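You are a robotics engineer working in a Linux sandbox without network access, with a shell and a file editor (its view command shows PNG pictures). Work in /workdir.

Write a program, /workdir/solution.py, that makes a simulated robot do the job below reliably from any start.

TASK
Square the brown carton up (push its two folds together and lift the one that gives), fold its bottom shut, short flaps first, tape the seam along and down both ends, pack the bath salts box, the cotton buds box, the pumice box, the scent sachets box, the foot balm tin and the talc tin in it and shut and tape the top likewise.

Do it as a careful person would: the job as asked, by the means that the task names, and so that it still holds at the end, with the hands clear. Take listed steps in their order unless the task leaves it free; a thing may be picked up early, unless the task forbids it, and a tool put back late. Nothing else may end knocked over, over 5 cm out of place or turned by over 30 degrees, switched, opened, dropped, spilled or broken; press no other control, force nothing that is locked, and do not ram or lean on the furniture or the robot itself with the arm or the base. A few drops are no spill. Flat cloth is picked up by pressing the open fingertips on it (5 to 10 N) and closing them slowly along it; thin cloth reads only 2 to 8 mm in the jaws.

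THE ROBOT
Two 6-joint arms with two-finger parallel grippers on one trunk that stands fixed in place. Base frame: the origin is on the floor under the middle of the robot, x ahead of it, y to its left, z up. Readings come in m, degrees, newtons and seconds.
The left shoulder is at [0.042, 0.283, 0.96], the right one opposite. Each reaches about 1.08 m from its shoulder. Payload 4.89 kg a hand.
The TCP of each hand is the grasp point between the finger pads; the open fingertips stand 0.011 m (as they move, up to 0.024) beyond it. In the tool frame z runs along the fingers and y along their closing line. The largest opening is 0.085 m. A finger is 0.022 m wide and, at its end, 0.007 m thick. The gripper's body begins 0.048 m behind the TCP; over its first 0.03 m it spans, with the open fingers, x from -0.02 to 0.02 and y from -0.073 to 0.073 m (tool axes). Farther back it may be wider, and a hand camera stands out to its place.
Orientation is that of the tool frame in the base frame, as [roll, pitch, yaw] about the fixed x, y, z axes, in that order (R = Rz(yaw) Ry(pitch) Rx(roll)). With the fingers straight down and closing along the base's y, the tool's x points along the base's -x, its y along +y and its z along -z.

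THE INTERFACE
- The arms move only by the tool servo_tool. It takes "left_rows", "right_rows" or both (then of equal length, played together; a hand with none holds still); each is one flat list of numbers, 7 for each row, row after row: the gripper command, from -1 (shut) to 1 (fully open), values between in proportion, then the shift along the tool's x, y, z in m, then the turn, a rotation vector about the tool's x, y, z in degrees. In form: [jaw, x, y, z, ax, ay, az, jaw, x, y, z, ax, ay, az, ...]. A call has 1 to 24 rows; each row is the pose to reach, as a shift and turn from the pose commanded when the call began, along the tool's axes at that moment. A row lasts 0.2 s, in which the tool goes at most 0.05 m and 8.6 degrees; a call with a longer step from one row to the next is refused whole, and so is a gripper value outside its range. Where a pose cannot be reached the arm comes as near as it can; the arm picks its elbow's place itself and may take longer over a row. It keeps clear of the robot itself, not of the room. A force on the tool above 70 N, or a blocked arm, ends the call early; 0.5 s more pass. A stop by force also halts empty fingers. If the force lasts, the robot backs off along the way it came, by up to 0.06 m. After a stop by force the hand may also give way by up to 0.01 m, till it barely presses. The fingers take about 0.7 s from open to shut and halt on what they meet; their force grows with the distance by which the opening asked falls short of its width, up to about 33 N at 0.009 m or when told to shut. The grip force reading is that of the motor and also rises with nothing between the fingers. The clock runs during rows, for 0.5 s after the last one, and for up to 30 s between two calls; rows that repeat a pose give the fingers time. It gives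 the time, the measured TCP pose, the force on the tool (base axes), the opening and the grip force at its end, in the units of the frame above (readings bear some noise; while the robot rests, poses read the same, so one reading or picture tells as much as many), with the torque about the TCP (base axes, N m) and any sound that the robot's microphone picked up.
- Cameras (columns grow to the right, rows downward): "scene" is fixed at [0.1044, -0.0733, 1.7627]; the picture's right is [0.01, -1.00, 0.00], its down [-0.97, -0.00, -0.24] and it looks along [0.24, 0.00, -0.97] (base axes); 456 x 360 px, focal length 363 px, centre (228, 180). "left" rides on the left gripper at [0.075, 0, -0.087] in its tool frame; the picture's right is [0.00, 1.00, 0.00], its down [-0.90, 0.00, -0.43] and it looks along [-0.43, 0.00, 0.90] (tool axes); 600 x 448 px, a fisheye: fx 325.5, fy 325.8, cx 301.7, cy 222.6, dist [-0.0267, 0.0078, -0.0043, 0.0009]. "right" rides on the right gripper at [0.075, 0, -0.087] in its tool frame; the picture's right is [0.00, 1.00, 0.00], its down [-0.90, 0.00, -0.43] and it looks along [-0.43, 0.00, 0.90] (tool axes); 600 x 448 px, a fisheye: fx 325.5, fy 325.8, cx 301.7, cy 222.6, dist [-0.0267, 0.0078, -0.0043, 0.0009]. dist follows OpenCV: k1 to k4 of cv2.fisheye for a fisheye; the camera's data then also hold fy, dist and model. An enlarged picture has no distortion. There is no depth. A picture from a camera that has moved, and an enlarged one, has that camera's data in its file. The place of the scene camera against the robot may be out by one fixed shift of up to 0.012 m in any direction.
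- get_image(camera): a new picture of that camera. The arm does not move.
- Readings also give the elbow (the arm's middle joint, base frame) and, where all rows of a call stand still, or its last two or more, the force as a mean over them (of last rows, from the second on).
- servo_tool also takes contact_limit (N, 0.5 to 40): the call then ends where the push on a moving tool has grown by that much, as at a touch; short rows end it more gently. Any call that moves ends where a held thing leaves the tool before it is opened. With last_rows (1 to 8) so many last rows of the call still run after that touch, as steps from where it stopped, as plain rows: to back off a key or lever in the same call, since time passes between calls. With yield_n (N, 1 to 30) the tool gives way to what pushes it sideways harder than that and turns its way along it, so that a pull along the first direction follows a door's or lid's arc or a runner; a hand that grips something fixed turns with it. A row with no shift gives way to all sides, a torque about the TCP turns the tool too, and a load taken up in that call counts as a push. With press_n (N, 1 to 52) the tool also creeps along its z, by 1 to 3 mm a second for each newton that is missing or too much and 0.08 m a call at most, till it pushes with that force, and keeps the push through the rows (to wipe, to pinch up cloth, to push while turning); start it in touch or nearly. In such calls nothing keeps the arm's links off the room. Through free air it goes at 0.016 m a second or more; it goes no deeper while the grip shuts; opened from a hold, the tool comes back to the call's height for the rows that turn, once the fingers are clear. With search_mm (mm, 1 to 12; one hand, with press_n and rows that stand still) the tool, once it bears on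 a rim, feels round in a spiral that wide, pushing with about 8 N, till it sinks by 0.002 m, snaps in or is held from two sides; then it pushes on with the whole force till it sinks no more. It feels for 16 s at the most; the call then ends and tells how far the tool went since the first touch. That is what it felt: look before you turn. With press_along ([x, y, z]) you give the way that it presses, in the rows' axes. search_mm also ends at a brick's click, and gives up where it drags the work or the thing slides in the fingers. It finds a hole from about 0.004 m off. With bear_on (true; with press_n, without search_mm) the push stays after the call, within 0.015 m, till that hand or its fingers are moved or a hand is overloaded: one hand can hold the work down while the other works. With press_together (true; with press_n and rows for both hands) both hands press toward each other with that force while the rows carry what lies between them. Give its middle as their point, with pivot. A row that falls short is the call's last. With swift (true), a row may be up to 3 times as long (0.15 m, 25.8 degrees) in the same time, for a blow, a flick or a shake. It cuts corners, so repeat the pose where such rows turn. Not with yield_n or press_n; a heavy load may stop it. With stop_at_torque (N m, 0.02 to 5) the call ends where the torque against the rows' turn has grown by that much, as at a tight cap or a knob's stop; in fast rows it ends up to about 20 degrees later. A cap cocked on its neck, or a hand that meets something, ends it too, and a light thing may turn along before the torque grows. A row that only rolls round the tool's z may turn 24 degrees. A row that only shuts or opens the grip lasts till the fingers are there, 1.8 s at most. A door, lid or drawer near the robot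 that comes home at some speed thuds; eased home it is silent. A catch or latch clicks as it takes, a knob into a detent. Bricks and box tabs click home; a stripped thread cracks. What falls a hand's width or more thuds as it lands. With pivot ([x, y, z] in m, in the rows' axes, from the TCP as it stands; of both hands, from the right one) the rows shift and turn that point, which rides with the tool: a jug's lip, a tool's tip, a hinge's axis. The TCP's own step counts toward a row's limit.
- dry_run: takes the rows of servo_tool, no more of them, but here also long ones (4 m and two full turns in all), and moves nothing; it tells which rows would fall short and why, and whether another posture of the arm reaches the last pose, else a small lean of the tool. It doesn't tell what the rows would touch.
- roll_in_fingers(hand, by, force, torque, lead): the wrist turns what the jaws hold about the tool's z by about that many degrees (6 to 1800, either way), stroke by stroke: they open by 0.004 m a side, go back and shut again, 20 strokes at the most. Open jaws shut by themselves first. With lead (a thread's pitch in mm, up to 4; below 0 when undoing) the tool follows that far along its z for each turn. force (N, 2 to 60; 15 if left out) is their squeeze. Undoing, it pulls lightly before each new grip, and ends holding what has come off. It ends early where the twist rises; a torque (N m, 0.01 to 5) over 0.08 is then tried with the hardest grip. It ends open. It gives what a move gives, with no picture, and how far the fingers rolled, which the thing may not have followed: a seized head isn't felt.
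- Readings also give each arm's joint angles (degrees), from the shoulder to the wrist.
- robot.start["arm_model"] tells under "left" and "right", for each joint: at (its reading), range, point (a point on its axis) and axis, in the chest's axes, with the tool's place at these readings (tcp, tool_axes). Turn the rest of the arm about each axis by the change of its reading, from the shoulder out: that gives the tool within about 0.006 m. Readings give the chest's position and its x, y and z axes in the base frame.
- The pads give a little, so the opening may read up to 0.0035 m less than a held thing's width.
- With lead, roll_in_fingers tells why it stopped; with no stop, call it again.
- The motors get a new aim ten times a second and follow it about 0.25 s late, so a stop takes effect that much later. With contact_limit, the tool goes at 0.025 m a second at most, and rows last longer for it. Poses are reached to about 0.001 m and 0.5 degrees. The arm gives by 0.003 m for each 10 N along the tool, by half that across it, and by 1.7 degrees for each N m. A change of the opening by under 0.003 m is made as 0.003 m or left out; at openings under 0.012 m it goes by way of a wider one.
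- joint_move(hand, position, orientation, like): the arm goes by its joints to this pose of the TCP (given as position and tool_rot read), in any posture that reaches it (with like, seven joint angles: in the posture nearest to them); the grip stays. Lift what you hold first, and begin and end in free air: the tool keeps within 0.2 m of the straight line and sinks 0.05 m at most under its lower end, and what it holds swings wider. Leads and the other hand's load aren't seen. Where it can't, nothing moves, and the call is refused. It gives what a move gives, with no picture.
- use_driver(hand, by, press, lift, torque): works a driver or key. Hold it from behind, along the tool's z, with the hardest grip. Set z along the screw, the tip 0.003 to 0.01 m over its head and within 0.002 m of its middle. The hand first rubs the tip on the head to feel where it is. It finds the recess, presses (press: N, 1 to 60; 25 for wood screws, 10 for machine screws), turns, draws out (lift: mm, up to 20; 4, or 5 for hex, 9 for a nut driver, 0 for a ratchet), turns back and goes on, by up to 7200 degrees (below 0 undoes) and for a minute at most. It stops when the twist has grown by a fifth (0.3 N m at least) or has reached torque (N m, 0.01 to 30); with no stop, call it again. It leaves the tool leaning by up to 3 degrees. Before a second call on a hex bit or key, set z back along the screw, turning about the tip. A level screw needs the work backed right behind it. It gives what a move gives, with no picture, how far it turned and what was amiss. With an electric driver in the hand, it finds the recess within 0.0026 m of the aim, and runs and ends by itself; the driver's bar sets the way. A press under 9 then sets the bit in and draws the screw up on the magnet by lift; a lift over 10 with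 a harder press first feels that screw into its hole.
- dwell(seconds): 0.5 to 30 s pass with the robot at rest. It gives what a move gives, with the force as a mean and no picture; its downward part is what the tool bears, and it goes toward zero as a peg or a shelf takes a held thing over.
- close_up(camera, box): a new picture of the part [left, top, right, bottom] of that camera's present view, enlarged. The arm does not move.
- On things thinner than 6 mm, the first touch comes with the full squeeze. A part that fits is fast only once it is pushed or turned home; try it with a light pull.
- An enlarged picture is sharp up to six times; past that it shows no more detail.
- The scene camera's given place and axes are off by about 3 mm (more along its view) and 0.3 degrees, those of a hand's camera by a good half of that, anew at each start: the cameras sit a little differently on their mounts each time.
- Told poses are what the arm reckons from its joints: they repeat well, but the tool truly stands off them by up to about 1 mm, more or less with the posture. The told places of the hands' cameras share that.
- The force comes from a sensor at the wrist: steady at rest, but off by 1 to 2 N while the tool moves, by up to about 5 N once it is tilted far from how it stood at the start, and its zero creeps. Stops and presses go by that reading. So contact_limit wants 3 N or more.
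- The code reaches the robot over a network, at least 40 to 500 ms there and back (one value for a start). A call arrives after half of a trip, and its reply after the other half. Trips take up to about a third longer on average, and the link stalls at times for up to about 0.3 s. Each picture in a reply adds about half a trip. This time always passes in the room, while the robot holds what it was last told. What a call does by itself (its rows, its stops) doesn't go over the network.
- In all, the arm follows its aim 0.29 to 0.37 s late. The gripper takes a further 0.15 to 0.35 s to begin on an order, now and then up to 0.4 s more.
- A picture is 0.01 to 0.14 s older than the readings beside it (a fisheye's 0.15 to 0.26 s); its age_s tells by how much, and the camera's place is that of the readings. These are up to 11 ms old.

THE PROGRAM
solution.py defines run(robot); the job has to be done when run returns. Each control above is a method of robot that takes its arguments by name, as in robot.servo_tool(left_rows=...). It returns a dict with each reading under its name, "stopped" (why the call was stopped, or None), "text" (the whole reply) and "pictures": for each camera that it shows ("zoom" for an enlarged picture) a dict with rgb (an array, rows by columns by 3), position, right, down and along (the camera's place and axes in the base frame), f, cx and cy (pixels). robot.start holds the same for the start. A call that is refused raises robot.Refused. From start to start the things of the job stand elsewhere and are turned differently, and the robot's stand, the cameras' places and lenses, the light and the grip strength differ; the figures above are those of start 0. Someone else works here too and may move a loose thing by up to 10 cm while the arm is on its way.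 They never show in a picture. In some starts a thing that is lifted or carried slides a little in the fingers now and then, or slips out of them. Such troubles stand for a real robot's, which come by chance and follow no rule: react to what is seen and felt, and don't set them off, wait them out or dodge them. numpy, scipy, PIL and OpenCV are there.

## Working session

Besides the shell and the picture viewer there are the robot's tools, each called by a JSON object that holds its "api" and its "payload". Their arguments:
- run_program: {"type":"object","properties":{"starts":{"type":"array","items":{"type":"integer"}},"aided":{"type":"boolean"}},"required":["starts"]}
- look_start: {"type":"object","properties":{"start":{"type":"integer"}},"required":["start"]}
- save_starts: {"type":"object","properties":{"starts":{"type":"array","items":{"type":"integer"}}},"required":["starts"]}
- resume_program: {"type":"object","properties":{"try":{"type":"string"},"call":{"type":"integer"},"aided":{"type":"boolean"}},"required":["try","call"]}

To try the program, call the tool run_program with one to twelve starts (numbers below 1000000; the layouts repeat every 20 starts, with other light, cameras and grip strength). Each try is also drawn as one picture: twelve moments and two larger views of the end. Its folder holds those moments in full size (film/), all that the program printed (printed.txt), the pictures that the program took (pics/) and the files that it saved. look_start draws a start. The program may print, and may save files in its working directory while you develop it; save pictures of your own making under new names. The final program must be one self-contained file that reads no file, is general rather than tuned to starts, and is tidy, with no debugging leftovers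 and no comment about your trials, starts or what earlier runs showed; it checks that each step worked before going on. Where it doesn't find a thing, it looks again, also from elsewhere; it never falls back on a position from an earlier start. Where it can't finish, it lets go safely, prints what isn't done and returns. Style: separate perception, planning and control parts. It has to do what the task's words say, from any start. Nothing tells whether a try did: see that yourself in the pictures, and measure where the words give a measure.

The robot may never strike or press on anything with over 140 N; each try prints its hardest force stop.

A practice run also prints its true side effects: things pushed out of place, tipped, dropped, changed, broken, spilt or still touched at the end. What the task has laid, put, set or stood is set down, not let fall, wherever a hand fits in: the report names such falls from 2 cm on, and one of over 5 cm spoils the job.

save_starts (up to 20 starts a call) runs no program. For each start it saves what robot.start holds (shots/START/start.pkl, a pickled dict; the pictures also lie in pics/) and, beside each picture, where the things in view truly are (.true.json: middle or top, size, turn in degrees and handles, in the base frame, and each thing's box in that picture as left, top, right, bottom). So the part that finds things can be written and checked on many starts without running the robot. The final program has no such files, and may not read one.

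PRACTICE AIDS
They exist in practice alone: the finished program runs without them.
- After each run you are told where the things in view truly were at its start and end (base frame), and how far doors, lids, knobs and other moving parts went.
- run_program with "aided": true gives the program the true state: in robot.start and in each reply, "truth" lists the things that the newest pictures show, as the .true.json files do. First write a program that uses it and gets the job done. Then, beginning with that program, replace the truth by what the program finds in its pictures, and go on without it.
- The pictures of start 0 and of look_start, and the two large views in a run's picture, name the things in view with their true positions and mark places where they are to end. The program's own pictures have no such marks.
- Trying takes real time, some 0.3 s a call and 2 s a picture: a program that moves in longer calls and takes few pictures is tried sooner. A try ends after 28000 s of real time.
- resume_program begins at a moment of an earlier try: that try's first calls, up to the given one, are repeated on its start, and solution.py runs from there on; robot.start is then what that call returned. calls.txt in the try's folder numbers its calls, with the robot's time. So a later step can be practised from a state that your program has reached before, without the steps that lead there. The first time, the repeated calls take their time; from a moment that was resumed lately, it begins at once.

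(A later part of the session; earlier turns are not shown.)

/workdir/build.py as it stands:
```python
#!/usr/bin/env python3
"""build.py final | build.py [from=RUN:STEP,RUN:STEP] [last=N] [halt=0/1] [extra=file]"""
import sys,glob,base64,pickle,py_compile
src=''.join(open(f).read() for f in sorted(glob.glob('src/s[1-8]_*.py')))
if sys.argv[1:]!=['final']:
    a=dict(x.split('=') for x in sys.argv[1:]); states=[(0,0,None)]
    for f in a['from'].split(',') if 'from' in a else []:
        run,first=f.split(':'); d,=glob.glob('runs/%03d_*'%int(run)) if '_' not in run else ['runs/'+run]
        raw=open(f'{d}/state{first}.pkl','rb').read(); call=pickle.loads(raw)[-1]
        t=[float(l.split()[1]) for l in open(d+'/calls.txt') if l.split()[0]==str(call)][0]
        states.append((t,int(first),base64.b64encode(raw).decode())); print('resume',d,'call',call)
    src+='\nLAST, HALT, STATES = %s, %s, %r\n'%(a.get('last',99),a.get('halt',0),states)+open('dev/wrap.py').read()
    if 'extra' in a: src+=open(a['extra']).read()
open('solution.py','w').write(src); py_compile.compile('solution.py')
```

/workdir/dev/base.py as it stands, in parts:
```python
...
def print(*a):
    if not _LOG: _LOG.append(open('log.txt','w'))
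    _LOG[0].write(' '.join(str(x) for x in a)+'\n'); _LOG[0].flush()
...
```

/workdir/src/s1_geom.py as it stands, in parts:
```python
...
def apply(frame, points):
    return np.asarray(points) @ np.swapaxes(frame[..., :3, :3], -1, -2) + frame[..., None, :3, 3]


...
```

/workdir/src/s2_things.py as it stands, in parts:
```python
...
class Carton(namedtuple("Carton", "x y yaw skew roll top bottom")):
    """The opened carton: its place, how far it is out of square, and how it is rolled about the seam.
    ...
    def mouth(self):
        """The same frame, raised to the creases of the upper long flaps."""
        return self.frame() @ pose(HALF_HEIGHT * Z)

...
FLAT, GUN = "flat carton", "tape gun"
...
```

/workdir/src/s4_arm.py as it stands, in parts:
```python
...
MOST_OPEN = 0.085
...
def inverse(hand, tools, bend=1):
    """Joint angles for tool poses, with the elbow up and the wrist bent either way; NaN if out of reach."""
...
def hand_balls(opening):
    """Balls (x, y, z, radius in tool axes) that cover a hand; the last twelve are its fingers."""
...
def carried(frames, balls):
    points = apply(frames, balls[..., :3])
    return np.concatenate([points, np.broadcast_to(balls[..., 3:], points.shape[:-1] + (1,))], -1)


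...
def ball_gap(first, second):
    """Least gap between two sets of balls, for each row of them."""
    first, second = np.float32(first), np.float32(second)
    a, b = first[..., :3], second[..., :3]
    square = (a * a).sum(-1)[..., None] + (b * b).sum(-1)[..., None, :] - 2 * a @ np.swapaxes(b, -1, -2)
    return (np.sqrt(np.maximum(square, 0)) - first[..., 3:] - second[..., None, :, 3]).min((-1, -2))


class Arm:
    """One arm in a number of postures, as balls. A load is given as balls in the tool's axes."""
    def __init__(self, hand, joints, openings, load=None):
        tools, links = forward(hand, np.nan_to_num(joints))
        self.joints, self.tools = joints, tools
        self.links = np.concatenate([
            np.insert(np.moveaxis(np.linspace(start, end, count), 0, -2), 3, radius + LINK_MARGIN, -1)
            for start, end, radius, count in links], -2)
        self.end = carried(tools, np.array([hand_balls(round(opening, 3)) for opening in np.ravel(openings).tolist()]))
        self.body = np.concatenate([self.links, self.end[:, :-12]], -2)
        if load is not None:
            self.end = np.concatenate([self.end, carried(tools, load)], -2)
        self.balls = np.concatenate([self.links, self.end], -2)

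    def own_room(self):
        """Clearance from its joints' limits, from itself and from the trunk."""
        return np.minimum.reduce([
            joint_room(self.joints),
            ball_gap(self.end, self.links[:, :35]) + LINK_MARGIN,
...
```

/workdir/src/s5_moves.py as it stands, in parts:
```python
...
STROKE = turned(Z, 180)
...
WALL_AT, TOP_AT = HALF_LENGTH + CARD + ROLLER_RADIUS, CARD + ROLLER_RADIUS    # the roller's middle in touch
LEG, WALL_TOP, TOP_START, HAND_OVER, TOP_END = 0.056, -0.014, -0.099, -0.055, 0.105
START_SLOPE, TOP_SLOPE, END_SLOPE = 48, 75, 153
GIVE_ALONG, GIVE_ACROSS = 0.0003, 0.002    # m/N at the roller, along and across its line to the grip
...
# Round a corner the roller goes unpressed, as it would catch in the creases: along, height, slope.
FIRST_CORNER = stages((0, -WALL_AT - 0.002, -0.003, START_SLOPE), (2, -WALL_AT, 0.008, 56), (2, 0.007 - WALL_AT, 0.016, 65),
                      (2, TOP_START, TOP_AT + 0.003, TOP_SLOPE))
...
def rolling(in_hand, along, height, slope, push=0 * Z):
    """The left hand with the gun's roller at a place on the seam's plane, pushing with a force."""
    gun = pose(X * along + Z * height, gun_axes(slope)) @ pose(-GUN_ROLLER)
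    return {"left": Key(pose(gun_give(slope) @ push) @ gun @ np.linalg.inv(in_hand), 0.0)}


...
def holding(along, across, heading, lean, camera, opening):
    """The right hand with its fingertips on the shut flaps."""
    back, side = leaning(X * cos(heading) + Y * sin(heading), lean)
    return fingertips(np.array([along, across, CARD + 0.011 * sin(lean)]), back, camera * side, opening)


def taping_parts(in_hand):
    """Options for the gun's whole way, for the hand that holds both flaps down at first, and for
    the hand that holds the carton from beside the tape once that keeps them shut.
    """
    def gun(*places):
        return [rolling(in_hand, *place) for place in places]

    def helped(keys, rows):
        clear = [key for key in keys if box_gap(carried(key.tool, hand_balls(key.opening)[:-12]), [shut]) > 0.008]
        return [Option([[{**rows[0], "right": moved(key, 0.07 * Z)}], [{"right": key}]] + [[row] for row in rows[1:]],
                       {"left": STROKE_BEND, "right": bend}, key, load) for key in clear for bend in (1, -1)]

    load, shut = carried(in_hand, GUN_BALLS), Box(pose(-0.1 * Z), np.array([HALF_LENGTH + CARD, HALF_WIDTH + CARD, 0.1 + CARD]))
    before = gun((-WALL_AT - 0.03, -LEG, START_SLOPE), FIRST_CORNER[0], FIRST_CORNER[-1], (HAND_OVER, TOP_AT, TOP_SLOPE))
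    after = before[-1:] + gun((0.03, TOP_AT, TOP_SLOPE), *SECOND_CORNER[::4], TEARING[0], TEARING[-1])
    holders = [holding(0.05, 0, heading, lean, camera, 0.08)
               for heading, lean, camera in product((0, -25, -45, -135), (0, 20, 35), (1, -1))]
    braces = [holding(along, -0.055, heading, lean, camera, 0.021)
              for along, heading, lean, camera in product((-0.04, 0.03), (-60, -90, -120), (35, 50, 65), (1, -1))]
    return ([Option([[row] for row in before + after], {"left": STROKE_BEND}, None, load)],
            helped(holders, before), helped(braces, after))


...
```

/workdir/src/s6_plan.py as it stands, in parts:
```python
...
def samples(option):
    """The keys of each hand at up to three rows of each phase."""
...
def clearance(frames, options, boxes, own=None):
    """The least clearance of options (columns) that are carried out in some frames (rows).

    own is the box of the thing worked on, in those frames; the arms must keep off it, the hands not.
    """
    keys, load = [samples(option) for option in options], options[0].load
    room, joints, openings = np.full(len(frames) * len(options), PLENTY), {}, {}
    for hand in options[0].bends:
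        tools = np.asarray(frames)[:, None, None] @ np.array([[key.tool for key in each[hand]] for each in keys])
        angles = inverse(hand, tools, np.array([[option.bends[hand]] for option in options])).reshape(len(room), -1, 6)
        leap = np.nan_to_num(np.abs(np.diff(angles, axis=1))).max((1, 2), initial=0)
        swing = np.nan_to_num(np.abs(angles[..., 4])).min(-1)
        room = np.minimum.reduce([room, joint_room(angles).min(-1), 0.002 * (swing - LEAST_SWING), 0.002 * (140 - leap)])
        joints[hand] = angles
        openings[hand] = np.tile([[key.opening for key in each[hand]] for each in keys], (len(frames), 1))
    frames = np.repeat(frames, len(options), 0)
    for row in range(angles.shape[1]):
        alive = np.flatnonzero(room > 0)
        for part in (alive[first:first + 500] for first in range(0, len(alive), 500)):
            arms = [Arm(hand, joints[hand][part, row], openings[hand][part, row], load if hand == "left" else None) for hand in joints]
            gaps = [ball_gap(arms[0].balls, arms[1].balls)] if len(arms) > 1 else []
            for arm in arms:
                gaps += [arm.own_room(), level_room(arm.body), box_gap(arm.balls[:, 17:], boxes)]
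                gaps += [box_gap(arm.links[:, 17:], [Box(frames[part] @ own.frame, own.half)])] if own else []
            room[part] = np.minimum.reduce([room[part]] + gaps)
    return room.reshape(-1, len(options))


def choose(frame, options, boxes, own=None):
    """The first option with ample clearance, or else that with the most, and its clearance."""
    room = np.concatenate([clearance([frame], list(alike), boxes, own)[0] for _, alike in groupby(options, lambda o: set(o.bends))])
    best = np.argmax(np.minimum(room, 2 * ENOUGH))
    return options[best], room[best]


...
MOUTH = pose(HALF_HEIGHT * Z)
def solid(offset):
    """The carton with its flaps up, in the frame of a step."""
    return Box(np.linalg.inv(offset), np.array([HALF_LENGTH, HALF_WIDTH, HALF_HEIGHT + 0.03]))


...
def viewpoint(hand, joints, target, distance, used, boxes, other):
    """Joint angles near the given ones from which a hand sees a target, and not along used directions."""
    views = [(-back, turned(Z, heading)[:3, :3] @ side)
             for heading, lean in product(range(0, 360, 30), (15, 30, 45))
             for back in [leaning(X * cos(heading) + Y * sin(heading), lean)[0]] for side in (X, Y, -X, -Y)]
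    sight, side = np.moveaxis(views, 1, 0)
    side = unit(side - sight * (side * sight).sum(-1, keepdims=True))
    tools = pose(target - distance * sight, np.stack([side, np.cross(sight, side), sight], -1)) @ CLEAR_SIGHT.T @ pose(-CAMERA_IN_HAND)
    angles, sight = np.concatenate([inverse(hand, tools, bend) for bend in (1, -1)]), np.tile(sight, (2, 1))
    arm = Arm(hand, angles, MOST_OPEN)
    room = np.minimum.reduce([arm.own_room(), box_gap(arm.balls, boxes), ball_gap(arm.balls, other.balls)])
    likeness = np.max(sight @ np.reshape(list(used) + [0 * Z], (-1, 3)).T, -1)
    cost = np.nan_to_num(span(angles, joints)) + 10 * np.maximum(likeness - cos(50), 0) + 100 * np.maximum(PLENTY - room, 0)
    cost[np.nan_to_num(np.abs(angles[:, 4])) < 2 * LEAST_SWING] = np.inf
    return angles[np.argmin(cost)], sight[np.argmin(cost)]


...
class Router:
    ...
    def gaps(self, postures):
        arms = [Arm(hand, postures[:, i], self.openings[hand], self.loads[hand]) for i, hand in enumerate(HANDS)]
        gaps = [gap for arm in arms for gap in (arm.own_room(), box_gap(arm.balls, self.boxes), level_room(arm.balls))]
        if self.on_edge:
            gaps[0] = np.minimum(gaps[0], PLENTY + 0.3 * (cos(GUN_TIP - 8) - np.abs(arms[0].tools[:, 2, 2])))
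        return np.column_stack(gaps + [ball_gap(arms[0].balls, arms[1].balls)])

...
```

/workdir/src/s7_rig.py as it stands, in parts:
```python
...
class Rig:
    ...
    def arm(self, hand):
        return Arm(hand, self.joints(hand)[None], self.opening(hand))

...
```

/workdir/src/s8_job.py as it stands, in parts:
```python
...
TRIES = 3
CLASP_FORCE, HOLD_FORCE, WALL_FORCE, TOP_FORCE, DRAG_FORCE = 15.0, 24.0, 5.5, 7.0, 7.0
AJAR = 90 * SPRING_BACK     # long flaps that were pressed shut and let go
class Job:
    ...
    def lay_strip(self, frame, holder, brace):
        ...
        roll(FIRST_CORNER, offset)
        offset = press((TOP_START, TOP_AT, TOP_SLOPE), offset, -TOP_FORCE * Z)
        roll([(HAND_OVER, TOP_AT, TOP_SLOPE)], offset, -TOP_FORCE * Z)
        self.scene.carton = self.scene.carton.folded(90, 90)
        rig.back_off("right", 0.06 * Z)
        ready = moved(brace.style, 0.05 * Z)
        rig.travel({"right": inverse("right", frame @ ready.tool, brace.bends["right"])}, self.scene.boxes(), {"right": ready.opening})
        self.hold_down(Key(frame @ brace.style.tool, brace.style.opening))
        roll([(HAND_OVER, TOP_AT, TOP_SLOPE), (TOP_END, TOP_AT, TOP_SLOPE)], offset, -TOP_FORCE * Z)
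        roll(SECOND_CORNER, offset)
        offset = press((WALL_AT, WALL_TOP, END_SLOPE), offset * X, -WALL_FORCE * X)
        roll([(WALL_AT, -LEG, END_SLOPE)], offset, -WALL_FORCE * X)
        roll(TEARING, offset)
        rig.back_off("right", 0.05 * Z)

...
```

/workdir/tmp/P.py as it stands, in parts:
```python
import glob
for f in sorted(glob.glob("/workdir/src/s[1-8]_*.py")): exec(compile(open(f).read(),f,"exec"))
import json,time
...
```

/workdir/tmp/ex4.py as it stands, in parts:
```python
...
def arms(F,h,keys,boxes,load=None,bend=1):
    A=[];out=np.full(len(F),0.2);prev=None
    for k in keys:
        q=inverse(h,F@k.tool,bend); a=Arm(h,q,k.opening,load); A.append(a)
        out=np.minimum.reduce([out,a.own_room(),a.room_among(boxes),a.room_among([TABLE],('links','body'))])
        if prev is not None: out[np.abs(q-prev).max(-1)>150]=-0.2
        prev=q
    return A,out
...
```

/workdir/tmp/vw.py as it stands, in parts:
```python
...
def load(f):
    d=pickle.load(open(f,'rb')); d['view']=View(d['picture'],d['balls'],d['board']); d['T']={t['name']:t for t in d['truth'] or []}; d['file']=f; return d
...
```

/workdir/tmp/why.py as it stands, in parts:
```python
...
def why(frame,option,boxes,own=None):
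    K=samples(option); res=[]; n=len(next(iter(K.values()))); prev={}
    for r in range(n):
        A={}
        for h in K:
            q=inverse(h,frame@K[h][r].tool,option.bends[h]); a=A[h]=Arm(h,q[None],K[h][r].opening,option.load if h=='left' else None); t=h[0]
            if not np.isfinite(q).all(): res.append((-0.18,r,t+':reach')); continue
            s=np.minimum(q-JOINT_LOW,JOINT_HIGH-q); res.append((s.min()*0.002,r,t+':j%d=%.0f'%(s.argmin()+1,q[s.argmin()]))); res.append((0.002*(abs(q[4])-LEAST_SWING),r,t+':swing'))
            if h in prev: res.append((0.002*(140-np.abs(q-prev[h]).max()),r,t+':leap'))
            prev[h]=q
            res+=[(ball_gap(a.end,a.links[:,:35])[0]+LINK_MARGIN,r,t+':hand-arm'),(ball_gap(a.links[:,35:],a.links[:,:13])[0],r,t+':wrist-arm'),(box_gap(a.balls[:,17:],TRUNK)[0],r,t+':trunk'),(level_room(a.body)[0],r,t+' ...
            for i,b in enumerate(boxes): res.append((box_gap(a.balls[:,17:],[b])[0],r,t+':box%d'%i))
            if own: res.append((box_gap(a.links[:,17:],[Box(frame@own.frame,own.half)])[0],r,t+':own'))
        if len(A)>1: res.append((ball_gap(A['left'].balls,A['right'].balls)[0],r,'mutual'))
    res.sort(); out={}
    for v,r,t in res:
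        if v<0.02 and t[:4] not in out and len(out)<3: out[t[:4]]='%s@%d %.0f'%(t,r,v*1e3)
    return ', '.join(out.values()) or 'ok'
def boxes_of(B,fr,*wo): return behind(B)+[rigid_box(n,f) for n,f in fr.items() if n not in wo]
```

{"api": "resume_program", "payload": {"try": "035_start2", "call": 86, "aided": true}}

```text
start 2: the program ran to its end; ended at 279 s after 26 calls; force stops 0; side effects: gift carton back bottom is still touched; gift carton front bottom is still touched; tape gun is still touched; picture: runs/038_start2/film.png
truly, at the start (base frame, m): bath salts box middle [0.484, -0.267, 0.766], turned -39.0 degrees; brown carton inside top [0.679, 0.183, 0.826], turned -135.0 degrees; cotton buds box middle [0.564, -0.158, 0.764], turned -135.0 degrees; pumice box middle [0.414, -0.166, 0.762], turned -135.0 degrees; scent sachets box middle [0.49, -0.09, 0.763], turned -135.0 degrees; foot balm tin middle [0.328, -0.047, 0.763], turned 80.0 degrees; talc tin middle [0.381, 0.025, 0.767], turned 13.0 degrees; carton leaflet middle [0.769, -0.246, 0.873], turned -142.0 degrees; brown carton front bottom flap middle [0.648, 0.215, 0.75], turned to 0.0 degrees (shut 90.0, open 0.0); brown carton left bottom flap middle [0.675, 0.237, 0.756], turned to 0.0 degrees (shut 90.0, open 0.0); brown carton back bottom flap middle [0.542, 0.109, 0.759], turned to 0.0 degrees (shut 90.0, open 0.0); brown carton right bottom flap middle [0.52, 0.081, 0.752], turned to -0.0 degrees (shut 90.0, open 0.0); brown carton left wall middle [0.736, 0.177, 0.756], turned to 2.0 degrees (shut 90.0, open 0.0); brown carton back wall middle [0.605, 0.046, 0.759], turned to 178.0 degrees (shut 90.0, open 0.0); packing board middle [0.672, 0.099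, 0.744], turned -135.0 degrees; brown carton right wall middle [0.58, 0.021, 0.752], turned to 2.0 degrees (shut 90.0, open 0.0)
truly, at the end (base frame, m): brown carton middle [0.534, 0.186, 0.874], turned -135.0 degrees; bath salts box middle [0.484, -0.267, 0.766], turned -39.0 degrees; brown carton inside top [0.588, 0.132, 0.919], turned -135.0 degrees; cotton buds box middle [0.564, -0.158, 0.764], turned -135.0 degrees; pumice box middle [0.414, -0.166, 0.762], turned -135.0 degrees; scent sachets box middle [0.49, -0.09, 0.763], turned -135.0 degrees; foot balm tin middle [0.328, -0.047, 0.763], turned 80.0 degrees; talc tin middle [0.381, 0.025, 0.767], turned 13.0 degrees; brown carton left bottom flap middle [0.639, 0.183, 0.921], turned to 90.0 degrees (shut 90.0, open 0.0); brown carton front bottom flap middle [0.561, 0.159, 0.925], turned to 90.3 degrees (shut 90.0, open 0.0); brown carton back bottom flap middle [0.613, 0.102, 0.925], turned to 90.3 degrees (shut 90.0, open 0.0); red tape gun middle [0.481, 0.023, 1.06], turned 44.0 degrees; brown carton back wall middle [0.64, 0.075, 0.874], turned to 91.2 degrees (shut 90.0, open 0.0); brown carton right bottom flap middle [0.536, 0.078, 0.921], turned to 90.0 degrees (shut 90.0, open 0.0); brown carton left top flap middle [0.666, 0.21, 0.789], turned to 0.0 degrees (shut 90.0, open 0.0); brown carton right wall middle [0.508, 0.052, 0.874], turned to 88.8 degrees (shut 90.0, open 0.0)
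truly, parts that move: brown carton front bottom flap turns from 90 (shut) to 0 (open) degrees: 0 at the start, 0 to 90.3 on the way, 90.3 at the end; brown carton left bottom flap turns from 90 (shut) to 0 (open) degrees: 0 at the start, 0 to 90 on the way, 90 at the end; brown carton back bottom flap turns from 90 (shut) to 0 (open) degrees: 0 at the start, 0 to 90.3 on the way, 90.3 at the end; brown carton right bottom flap turns from 90 (shut) to 0 (open) degrees: -0 at the start, -0 to 90 on the way, 90 at the end; brown carton left wall turns from 90 (shut) to 0 (open) degrees: 2 at the start, 2 to 88.7 on the way, 88.7 at the end; brown carton back wall turns from 90 (shut) to 0 (open) degrees: 178 at the start, 91.2 to 178 on the way, 91.2 at the end; brown carton right wall turns from 90 (shut) to 0 (open) degrees: 2 at the start, 2 to 88.8 on the way, 88.8 at the end; brown carton back top flap turns from 90 (shut) to 0 (open) degrees: 1.4 at the start, 1.4 to 1.4 on the way, 1.4 at the end
```

```bash
cd /workdir && tail -n +8 $(ls -d runs/* | tail -1)/log.txt | cut -c1-200
```

```text
97 243 tape/take_gun/grip l z777 e0.3 F[ 0.4 -0.4  0.9] T[ 0.2 -0.7  0.2] o22.1 g29
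98 243 handle_width 20.2 (0.0s)
99 247 tape/take_gun l z831 e0.1 F[ 0.2  1.5 -2.9] T[1.7 2.4 0.7] o22.1 g29
100 248 tape/take_gun l z900 e0.7 F[ 0.6  1.8 -3.3] T[1.2 2.9 0.3] o22.1 g29
102 258   route ok crossing ['left'] [-0.1 -0.2 -0.1 -0.   0.1  0.   0.1  0.1 -0.1 -0.2  0.   0.1]
103 258 handle_width 19.7 (0.0s)
104 261 tape/lay_strip/hold_down r z947 e6.2 F[-0.8  0.1  9.9] T[-1.5  0.5 -0.2] o83.2 g4
106 267 tape/lay_strip/press/roll l z982 e1.4 F[ 1.   3.1 -4.9] T[-1.1  0.1 -3.3] o22.1 g28
107 269 tape/lay_strip/press/roll l z987 e1.6 F[-2.8 -0.2 -4.7] T[-4.5  3.3 -3. ] o22.1 g29
108 271 tape/lay_strip/roll l z1037 e1.8 F[-1.2  0.7 -6.2] T[-5.   2.6 -4. ] o22.1 g29
109 275 tape/lay_strip/roll l z1110 e1.2 F[ 0.7  2.4 -3.6] T[ 0.6 -1.3 -2.6] o22.1 g29
110 276 tape/lay_strip/press/roll l z1112 e1.6 F[ 0.8  2.7 -5.8] T[-0.9 -1.7 -2.8] o22.1 g29
111 278 tape/lay_strip/press/roll l z1108 e1.3 F[0.7 2.2 2.2] T[ 3.1 -4.1 -3.5] o22.1 g29
112 279   MSG left hand out of reach, approached as far as the arm can: row 5 (row 5: the arm would meet the other arm; short by 0.004 m and 0.0 degrees)
112 279 tape/lay_strip/roll l z1107 e0.0 F[0.4 1.7 1.7] T[ 3.2 -3.7 -2.5] o22.1 g30
112 279 SETBACK <run_path>.Setback: out of reach ['tape', 'lay_strip', 'roll', 'play', 'play']
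112 279 halted
```

```bash
cd /workdir
cat > tmp/a1.py <<'E'
exec(open('tmp/why.py').read())
B,fr,c,home,g,packed,_=pickle.load(open('runs/035_start2/state5.pkl','rb')); c=Carton(*c); ih=g[0]
frame=c.mouth()@STROKE; _,holders,braces=taping_parts(ih); boxes=boxes_of(B,fr,GUN)
room=clearance([frame],holders,boxes,solid(MOUTH))[0]; print(np.round(room*1e3))
o,r=choose(frame,holders,boxes,solid(MOUTH)); print(r,why(frame,o,boxes,solid(MOUTH)),o.bends)
K=samples(o)
for give in (0,1):
  for along in (-0.099,-0.07,-0.06,-0.055):
    kl=rolling(ih,along,TOP_AT,TOP_SLOPE,-7*Z*give)['left']
    A=Arm('left',inverse('left',frame@kl.tool,-1)[None],0.0,o.load); Bq=Arm('right',inverse('right',frame@K['right'][-1].tool,o.bends['right'])[None],0.08)
    a,b=A.balls[0],Bq.balls[0]; d=np.linalg.norm(a[:,None,:3]-b[None,:,:3],axis=-1)-a[:,3:]-b[:,3]
    i,j=np.unravel_index(d.argmin(),d.shape); d2=d[:len(A.links[0])+32]; i2,j2=np.unravel_index(d2.argmin(),d2.shape); print(give,along,round(d.min()*1e3),i,j,'no load',round(d2.min()*1e3),i2,j2,len(A.links[0]),A.joints,Bq.joints)
E
python3 tmp/a1.py
```

```text
[  -0. -180.   20. -180. -180. -180. -180. -180. -180. -180. -180. -180.   18. -180.   20. -180. -180. -180. -180. -180. -180. -180. -180. -180.   20. -180.   20. -180.
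 -180. -180. -180. -180. -180. -180. -180. -180.   20. -180.   20. -180.  -18. -180.  -18. -180.    1. -180.    1. -180.]
0.019501376897096634 mutual@4 20 {'left': -1, 'right': 1}
0 -0.099 28 82 29 no load 44 67 41 50 [[ 23.248  -6.035 122.418  26.383 -67.894 -15.   ]] [[36.65  47.371 52.162 99.533 90.    -7.996]]
0 -0.07 27 67 41 no load 27 67 41 50 [[ 18.323  -5.953 122.346  26.393 -62.969 -15.   ]] [[36.65  47.371 52.162 99.533 90.    -7.996]]
0 -0.06 22 68 41 no load 22 68 41 50 [[ 16.677  -5.835 122.243  26.408 -61.323 -15.   ]] [[36.65  47.371 52.162 99.533 90.    -7.996]]
0 -0.055 20 68 41 no load 20 68 41 50 [[ 15.865  -5.758 122.176  26.417 -60.511 -15.   ]] [[36.65  47.371 52.162 99.533 90.    -7.996]]
1 -0.099 28 82 29 no load 49 67 41 50 [[ 24.045  -5.704 122.827  27.122 -68.691 -15.   ]] [[36.65  47.371 52.162 99.533 90.    -7.996]]
1 -0.07 32 82 30 no load 32 67 41 50 [[ 19.089  -5.685 122.809  27.124 -63.735 -15.   ]] [[36.65  47.371 52.162 99.533 90.    -7.996]]
1 -0.06 27 67 41 no load 27 67 41 50 [[ 17.43   -5.588 122.724  27.136 -62.075 -15.   ]] [[36.65  47.371 52.162 99.533 90.    -7.996]]
1 -0.055 25 67 41 no load 25 67 41 50 [[ 16.611  -5.522 122.666  27.144 -61.256 -15.   ]] [[36.65  47.371 52.162 99.533 90.    -7.996]]
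```

View /workdir/runs/038_start2/film/11_279s.png

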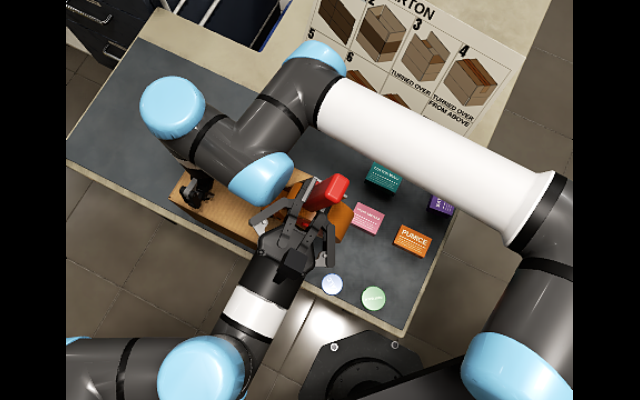

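```bash
cd /workdir && cat >> tmp/a1.py <<'E'
print()
kl=rolling(ih,-0.059-0.003,TOP_AT+0.003,TOP_SLOPE,-7*Z)['left']; T=frame@kl.tool
Bq=Arm('right',inverse('right',frame@K['right'][-1].tool,o.bends['right'])[None],0.08)
print(T[:3,3], (frame@K['right'][-1].tool)[:3,3])
for op in (0,0.022,0.05,0.085):
    A=Arm('left',inverse('left',T,-1)[None],op); print(op,ball_gap(A.end,Bq.links)*1e3)
print(np.round(apply(np.linalg.inv(T),Bq.links[0,35:,:3])*1e3))
E
python3 tmp/a1.py | tail -22; grep -n "would meet" -r runs/*/log.txt runs/*/printed.txt | cut -c1-250 | head
```

```text
1 -0.055 25 67 41 no load 25 67 41 50 [[ 16.611  -5.522 122.666  27.144 -61.256 -15.   ]] [[36.65  47.371 52.162 99.533 90.    -7.996]]

[0.482 0.027 1.107] [0.622 0.164 0.941]
0 [25.873]
0.022 [23.154]
0.05 [14.806]
0.085 [5.406]
[[  53.  -94.  131.]
 [  52.  -97.  104.]
 [  51. -101.   76.]
 [  50. -105.   48.]
 [  49. -109.   20.]
 [  48. -112.   -7.]
 [  51. -104.  -15.]
 [  43. -132.  -11.]
 [  35. -161.   -7.]
 [  28. -190.   -3.]
 [  20. -219.    1.]
 [  42. -214.    0.]
 [  16. -207.    0.]
 [ -10. -200.    0.]
 [ -36. -193.    0.]]
runs/015_start5/log.txt:2:  MSG left hand out of reach, approached as far as the arm can: row 11 (row 11: the arm would meet the other arm; short by 0.006 m and 4.0 degrees)
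runs/015_start5/log.txt:3:  MSG right hand out of reach, approached as far as the arm can: row 11 (row 11: the arm would meet the other arm; short by 0.011 m and 6.0 degrees)
runs/017_start5/log.txt:2:  MSG left hand out of reach, approached as far as the arm can: row 4 (row 4: the arm would meet the other arm; short by 0.009 m and 6.0 degrees)
runs/017_start5/log.txt:6:  MSG left hand out of reach, approached as far as the arm can: row 8 (row 8: the arm would meet the other arm; short by 0.007 m and 3.0 degrees)
runs/017_start5/log.txt:10:  MSG left hand out of reach, approached as far as the arm can: row 4 (row 4: the arm would meet the other arm; short by 0.004 m and 2.0 degrees)
runs/021_start5/log.txt:3:  MSG left hand out of reach, approached as far as the arm can: row 3 (row 3: the arm would meet the robot's body; short by 0.004 m and 0.0 degrees)
runs/025_start5/log.txt:21:  MSG right hand out of reach, approached as far as the arm can: row 1 (row 1: the arm would meet the other arm; short by 0.011 m and 0.0 degrees)
runs/032_start5/log.txt:32:  MSG right hand out of reach, approached as far as the arm can: row 1 (row 1: the arm would meet the other arm; short by 0.023 m and 0.0 degrees)
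runs/038_start2/log.txt:21:112 279   MSG left hand out of reach, approached as far as the arm can: row 5 (row 5: the arm would meet the other arm; short by 0.004 m and 0.0 degrees)
```

```bash
cd /workdir && cat > tmp/ed.py <<'E'
def sub(p,a,b,n=1):
    s=open(p).read(); assert s.count(a)>=1,(p,a); open(p,'w').write(s.replace(a,b) if n==0 else s.replace(a,b,n))
def cut(p,a,b,new):
    s=open(p).read(); i=s.index(a); j=s.index(b,i); open(p,'w').write(s[:i]+new+s[j:])
S1,S2,S3,S4,S5,S6,S7,S8=['/workdir/src/'+f for f in 's1_geom.py s2_things.py s3_see.py s4_arm.py s5_moves.py s6_plan.py s7_rig.py s8_job.py'.split()]
E
python3 - <<'E'
exec(open('tmp/ed.py').read())
sub(S4,'''        self.balls = np.concatenate([self.links, self.end], -2)
''','''        self.balls = np.concatenate([self.links, self.end], -2)
        self.wide = carried(tools, hand_balls(MOST_OPEN)[8:])      # the robot itself takes its fingers for open

    def gap(self, other):
        return np.minimum.reduce([ball_gap(self.balls, other.balls), ball_gap(self.wide, other.links), ball_gap(other.wide, self.links)])
''')
sub(S6,'[ball_gap(arms[0].balls, arms[1].balls)] if','[arms[0].gap(arms[1])] if')
sub(S6,'[ball_gap(arms[0].balls, arms[1].balls)])','[arms[0].gap(arms[1])])')
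sub(S6,'ball_gap(arm.balls, other.balls)','arm.gap(other)')
sub('tmp/why.py',"ball_gap(A['left'].balls,A['right'].balls)[0]","A['left'].gap(A['right'])[0]")
E
python3 tmp/a1.py | head -4; ./build.py from=035_start2:5,035_start16:5 last=5 halt=1
```

```text
[  -0. -180.    0. -180. -180. -180. -180. -180. -180. -180. -180. -180.    0. -180.    0. -180. -180. -180. -180. -180. -180. -180. -180. -180.    0. -180.    0. -180.
 -180. -180. -180. -180. -180. -180. -180. -180.    0. -180.    0. -180.  -12. -180.  -12. -180.    1. -180.    1. -180.]
0.0012470334768295288 mutual@4 1 {'left': -1, 'right': 1}
0 -0.099 3 75 41 no load 3 75 41 50 [[ 23.248  -6.035 122.418  26.383 -67.894 -15.   ]] [[ 27.187  37.413  80.778 136.131  59.431 -57.519]]
resume runs/035_start2 call 86
resume runs/035_start16 call 90
```

```bash
cd /workdir && python3 - <<'E'
exec(open('tmp/ed.py').read())
sub(S5,'START_SLOPE, TOP_SLOPE, END_SLOPE = 48, 75, 153','START_SLOPE, TOP_SLOPE, LATE_SLOPE, END_SLOPE = 48, 63, 75, 153')
sub(S5,'(2, -WALL_AT, 0.008, 56), (2, 0.007 - WALL_AT, 0.016, 65),','(2, -WALL_AT, 0.008, 54), (2, 0.007 - WALL_AT, 0.016, 60),')
sub(S5,'gun((0.03, TOP_AT, TOP_SLOPE),','gun((0.03, TOP_AT, 70),')
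sub(S5,'''holding(0.05, 0, heading, lean, camera, 0.08)
               for heading, lean, camera in product((0, -25, -45, -135), (0, 20, 35), (1, -1))]''','''holding(along, 0, heading, lean, camera, 0.08)
               for along, heading, lean, camera in product((0.05, 0.085), (0, -25, -45, -135), (0, 20, 35), (1, -1))]''')
sub(S8,'(TOP_END, TOP_AT, TOP_SLOPE)]','(TOP_END, TOP_AT, LATE_SLOPE)]')
sub(S8,'15.0, 24.0, 5.5, 7.0, 7.0','15.0, 24.0, 5.0, 6.5, 7.0')
E
python3 tmp/a1.py | head -6; ./build.py from=035_start2:5,035_start16:5 last=5 halt=1
```

```text
[  -0. -180.   25. -180. -180. -180. -180. -180. -180. -180. -180. -180.   18. -180.   25. -180. -180. -180. -180. -180. -180. -180. -180. -180.   25. -180.   25. -180.
 -180. -180. -180. -180. -180. -180. -180. -180.   25. -180.   25. -180.   -5. -180.   -5. -180.    3. -180.    3. -180.   -1. -180.   20. -180. -180. -180. -180. -180.
 -180. -180. -180. -180.   19. -180.   20. -180. -180. -180. -180. -180. -180. -180. -180. -180.   20. -180.   20. -180. -180. -180. -180. -180. -180. -180. -180. -180.
   20. -180.   20. -180.   13. -180.   13. -180.   14. -180.   14. -180.]
0.025 ok {'left': -1, 'right': 1}
0 -0.099 30 82 27 no load 78 67 41 50 [[ 29.095  -4.113 124.053  29.94  -73.741 -27.   ]] [[36.65  47.371 52.162 99.533 90.    -7.996]]
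resume runs/035_start2 call 86
resume runs/035_start16 call 90
```

{"api": "resume_program", "payload": {"try": "035_start2", "call": 86, "aided": true}}

```text
start 2: the program ran to its end; ended at 343 s after 51 calls; force stops 0; side effects: none; picture: runs/039_start2/film.png
truly, at the start (base frame, m): bath salts box middle [0.484, -0.267, 0.766], turned -39.0 degrees; brown carton inside top [0.679, 0.183, 0.826], turned -135.0 degrees; cotton buds box middle [0.564, -0.158, 0.764], turned -135.0 degrees; pumice box middle [0.414, -0.166, 0.762], turned -135.0 degrees; scent sachets box middle [0.49, -0.09, 0.763], turned -135.0 degrees; foot balm tin middle [0.328, -0.047, 0.763], turned 80.0 degrees; talc tin middle [0.381, 0.025, 0.767], turned 13.0 degrees; carton leaflet middle [0.769, -0.246, 0.873], turned -142.0 degrees; brown carton front bottom flap middle [0.648, 0.215, 0.75], turned to 0.0 degrees (shut 90.0, open 0.0); brown carton left bottom flap middle [0.675, 0.237, 0.756], turned to 0.0 degrees (shut 90.0, open 0.0); brown carton back bottom flap middle [0.542, 0.109, 0.759], turned to 0.0 degrees (shut 90.0, open 0.0); brown carton right bottom flap middle [0.52, 0.081, 0.752], turned to -0.0 degrees (shut 90.0, open 0.0); brown carton left wall middle [0.736, 0.177, 0.756], turned to 2.0 degrees (shut 90.0, open 0.0); brown carton back wall middle [0.605, 0.046, 0.759], turned to 178.0 degrees (shut 90.0, open 0.0); packing board middle [0.672, 0.099, 0.744], turned -135.0 degrees; brown carton right wall middle [0.58, 0.021, 0.752], turned to 2.0 degrees (shut 90.0, open 0.0)
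truly, at the end (base frame, m): brown carton middle [0.534, 0.186, 0.874], turned -135.0 degrees; bath salts box middle [0.484, -0.267, 0.766], turned -39.0 degrees; brown carton inside top [0.589, 0.131, 0.919], turned -135.0 degrees; cotton buds box middle [0.564, -0.158, 0.764], turned -135.0 degrees; pumice box middle [0.414, -0.166, 0.762], turned -135.0 degrees; scent sachets box middle [0.49, -0.09, 0.763], turned -135.0 degrees; foot balm tin middle [0.328, -0.047, 0.763], turned 80.0 degrees; talc tin middle [0.381, 0.025, 0.767], turned 13.0 degrees; brown carton right bottom flap middle [0.536, 0.078, 0.921], turned to 90.0 degrees (shut 90.0, open 0.0); brown carton left bottom flap middle [0.639, 0.183, 0.921], turned to 90.0 degrees (shut 90.0, open 0.0); brown carton back bottom flap middle [0.614, 0.102, 0.925], turned to 90.3 degrees (shut 90.0, open 0.0); brown carton front bottom flap middle [0.561, 0.159, 0.925], turned to 90.2 degrees (shut 90.0, open 0.0); brown carton right wall middle [0.509, 0.051, 0.874], turned to 88.8 degrees (shut 90.0, open 0.0); brown carton back wall middle [0.641, 0.075, 0.874], turned to 91.2 degrees (shut 90.0, open 0.0); brown carton left wall middle [0.666, 0.21, 0.874], turned to 88.8 degrees (shut 90.0, open 0.0); brown carton right top flap middle [0.509, 0.051, 0.79], turned to -0.0 degrees (shut 90.0, open 0.0)
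truly, parts that move: brown carton front bottom flap turns from 90 (shut) to 0 (open) degrees: 0 at the start, 0 to 90.3 on the way, 90.2 at the end; brown carton left bottom flap turns from 90 (shut) to 0 (open) degrees: 0 at the start, 0 to 90 on the way, 90 at the end; brown carton back bottom flap turns from 90 (shut) to 0 (open) degrees: 0 at the start, 0 to 90.3 on the way, 90.3 at the end; brown carton right bottom flap turns from 90 (shut) to 0 (open) degrees: -0 at the start, -0 to 90 on the way, 90 at the end; brown carton left wall turns from 90 (shut) to 0 (open) degrees: 2 at the start, 2 to 88.8 on the way, 88.8 at the end; brown carton back wall turns from 90 (shut) to 0 (open) degrees: 178 at the start, 91.2 to 178 on the way, 91.2 at the end; brown carton right wall turns from 90 (shut) to 0 (open) degrees: 2 at the start, 2 to 88.8 on the way, 88.8 at the end; brown carton back top flap turns from 90 (shut) to 0 (open) degrees: 1.4 at the start, 1.3 to 1.5 on the way, 1.3 at the end
```

```bash
cd /workdir && tail -n +13 $(ls -d runs/* | tail -1)/log.txt | cut -c1-200
```

```text
103 257 handle_width 20.2 (0.0s)
104 261 tape/lay_strip/hold_down r z947 e5.7 F[-1.2 -0.8 10. ] T[-0.6  0.   0.1] o83.2 g5
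106 266 tape/lay_strip/press/roll l z983 e0.6 F[ 0.9  2.7 -4.7] T[-1.   0.4 -3. ] o22.1 g28
107 267 tape/lay_strip/press/roll l z987 e2.5 F[-2.3 -0.4 -5.2] T[-4.8  3.6 -3.1] o22.1 g29
108 269 tape/lay_strip/roll l z1037 e2.4 F[-2.3  0.1 -5.7] T[-5.2  4.2 -3.1] o22.1 g29
109 273 tape/lay_strip/roll l z1091 e0.5 F[ 0.7  2.3 -2.5] T[ 1.1 -2.9 -2.8] o22.1 g28
110 274 tape/lay_strip/press/roll l z1092 e1.2 F[ 0.6  2.9 -4.8] T[-0.5 -0.3 -2.9] o22.1 g29
111 276 tape/lay_strip/press/roll l z1087 e2.4 F[0.5 2.1 2.7] T[ 5.  -6.5 -2.6] o22.1 g29
112 278 tape/lay_strip/roll l z1087 e2.5 F[0.5 2.1 1.7] T[ 3.1 -6.5 -3.3] o22.1 g29
113 279   MSG stopped in row 3 (right hand): the held thing left the tool; the commanded pose is now the measured one
114 281 tape/lay_strip/back_off r z995 e0.5 F[ 0.2  0.8 -0.9] T[-1.2  0.3  0. ] o79.6 g0
117 290 tape/lay_strip/hold_down r z953 e0.4 F[-1.2  0.  -0.5] T[-0.2  0.6 -0.2] o21.3 g0
119 299 tape/lay_strip/roll l z1109 e2.3 F[-0.2  2.5  1.9] T[ 2.7 -4.7 -3. ] o22.1 g29
121 308 tape/lay_strip/roll l z1026 e1.5 F[ 3.7  5.6 -5.8] T[ 3.9 -7.6 -3.2] o22.1 g28
122 309 tape/lay_strip/press/roll l z1023 e1.6 F[ 3.4  5.2 -5.3] T[ 3.8 -6.6 -2.6] o22.1 g29
123 311 tape/lay_strip/press/roll l z1027 e2.5 F[ 6.4  8.8 -4.5] T[ 7.4 -8.9 -4.1] o22.9 g29
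124 312 tape/lay_strip/roll l z986 e2.2 F[ 5.2  8.  -4.2] T[ 7.4 -8.3 -2.3] o22.9 g29
125 318   MSG heard: snap
126 319 tape/lay_strip/roll l z1124 e0.3 F[ 1.   3.1 -5.8] T[ 0.7 -3.5 -3.6] o22.4 g29
127 321 tape/lay_strip/back_off r z992 e9.9 F[-0.1 -0.5 -2.2] T[ 1.   1.5 -0.6] o21.3 g0
129 328   route ok crossing ['left'] [-0.1 -0.   0.2  0.1  0.  -0.1  0.2  0.1 -0.2  0.   0.2  0.2]
130 330 tape/put_gun_back l z833 e0.7 F[-0.1  2.7 -2.9] T[1.1 2.5 1.9] o22.1 g29
131 334 tape/put_gun_back l z780 e0.7 F[ 0.3  0.8 -2.1] T[-1.4  1.1  0.8] o22.1 g29
132 336   MSG stopped in row 6 (left hand): the force on the tool changed by as much as was asked; the commanded pose now lies on the row's line, as far along as the tool got
132 336 tape/put_gun_back l z776 e0.0 F[ 0.1 -0.6 -3.1] T[0.6 1.5 0. ] o22.1 g29
133 338 tape/put_gun_back/grip l z776 e0.1 F[-0.4 -0.2  0.7] T[ 0.2 -0.5 -0.1] o55.6 g0
134 339 tape/put_gun_back l z847 e0.9 F[-0.5 -0.7 -0.6] T[ 1.1 -0.7 -0.3] o55.6 g0
137 343 find_carton sup 0.84 merit 3.85 [587.2 130.4] yaw -134.9 skew 0.0 roll -180 [0 0] [90 90] moved [1.1 1. ] |  c[587.5 130.5 874. ] dir 45.4 c[587.5 130.5 874. ] dir 133.9 kBf=90 kw=91 fBf=90 lB
137 343 find_carton sup 0.72 merit 3.16 [586.8 130.1] yaw -134.8 skew 0.0 roll -180 [0 0] [85 51] moved [0.8 0.7] |  c[587.5 130.5 874. ] dir 45.4 c[587.5 130.5 874. ] dir 133.9 kBf=90 kw=91 fBf=90 lB
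137 343 === STEP 6
137 343 halted
```

```bash
cd /workdir && python3 -c "
from PIL import Image; import glob
f=sorted(glob.glob('runs/039_start2/pics/*.png'))[-2:]; print(f)
m=Image.new('RGB',(1600,640))
for i,x in enumerate(f): m.paste(Image.open(x).crop((150,60,450,300)).resize((800,640),Image.BICUBIC),(800*i,0))
m.save('tmp/m.png')"
```

```text
['runs/039_start2/pics/172_left.png', 'runs/039_start2/pics/173_right.png']
```

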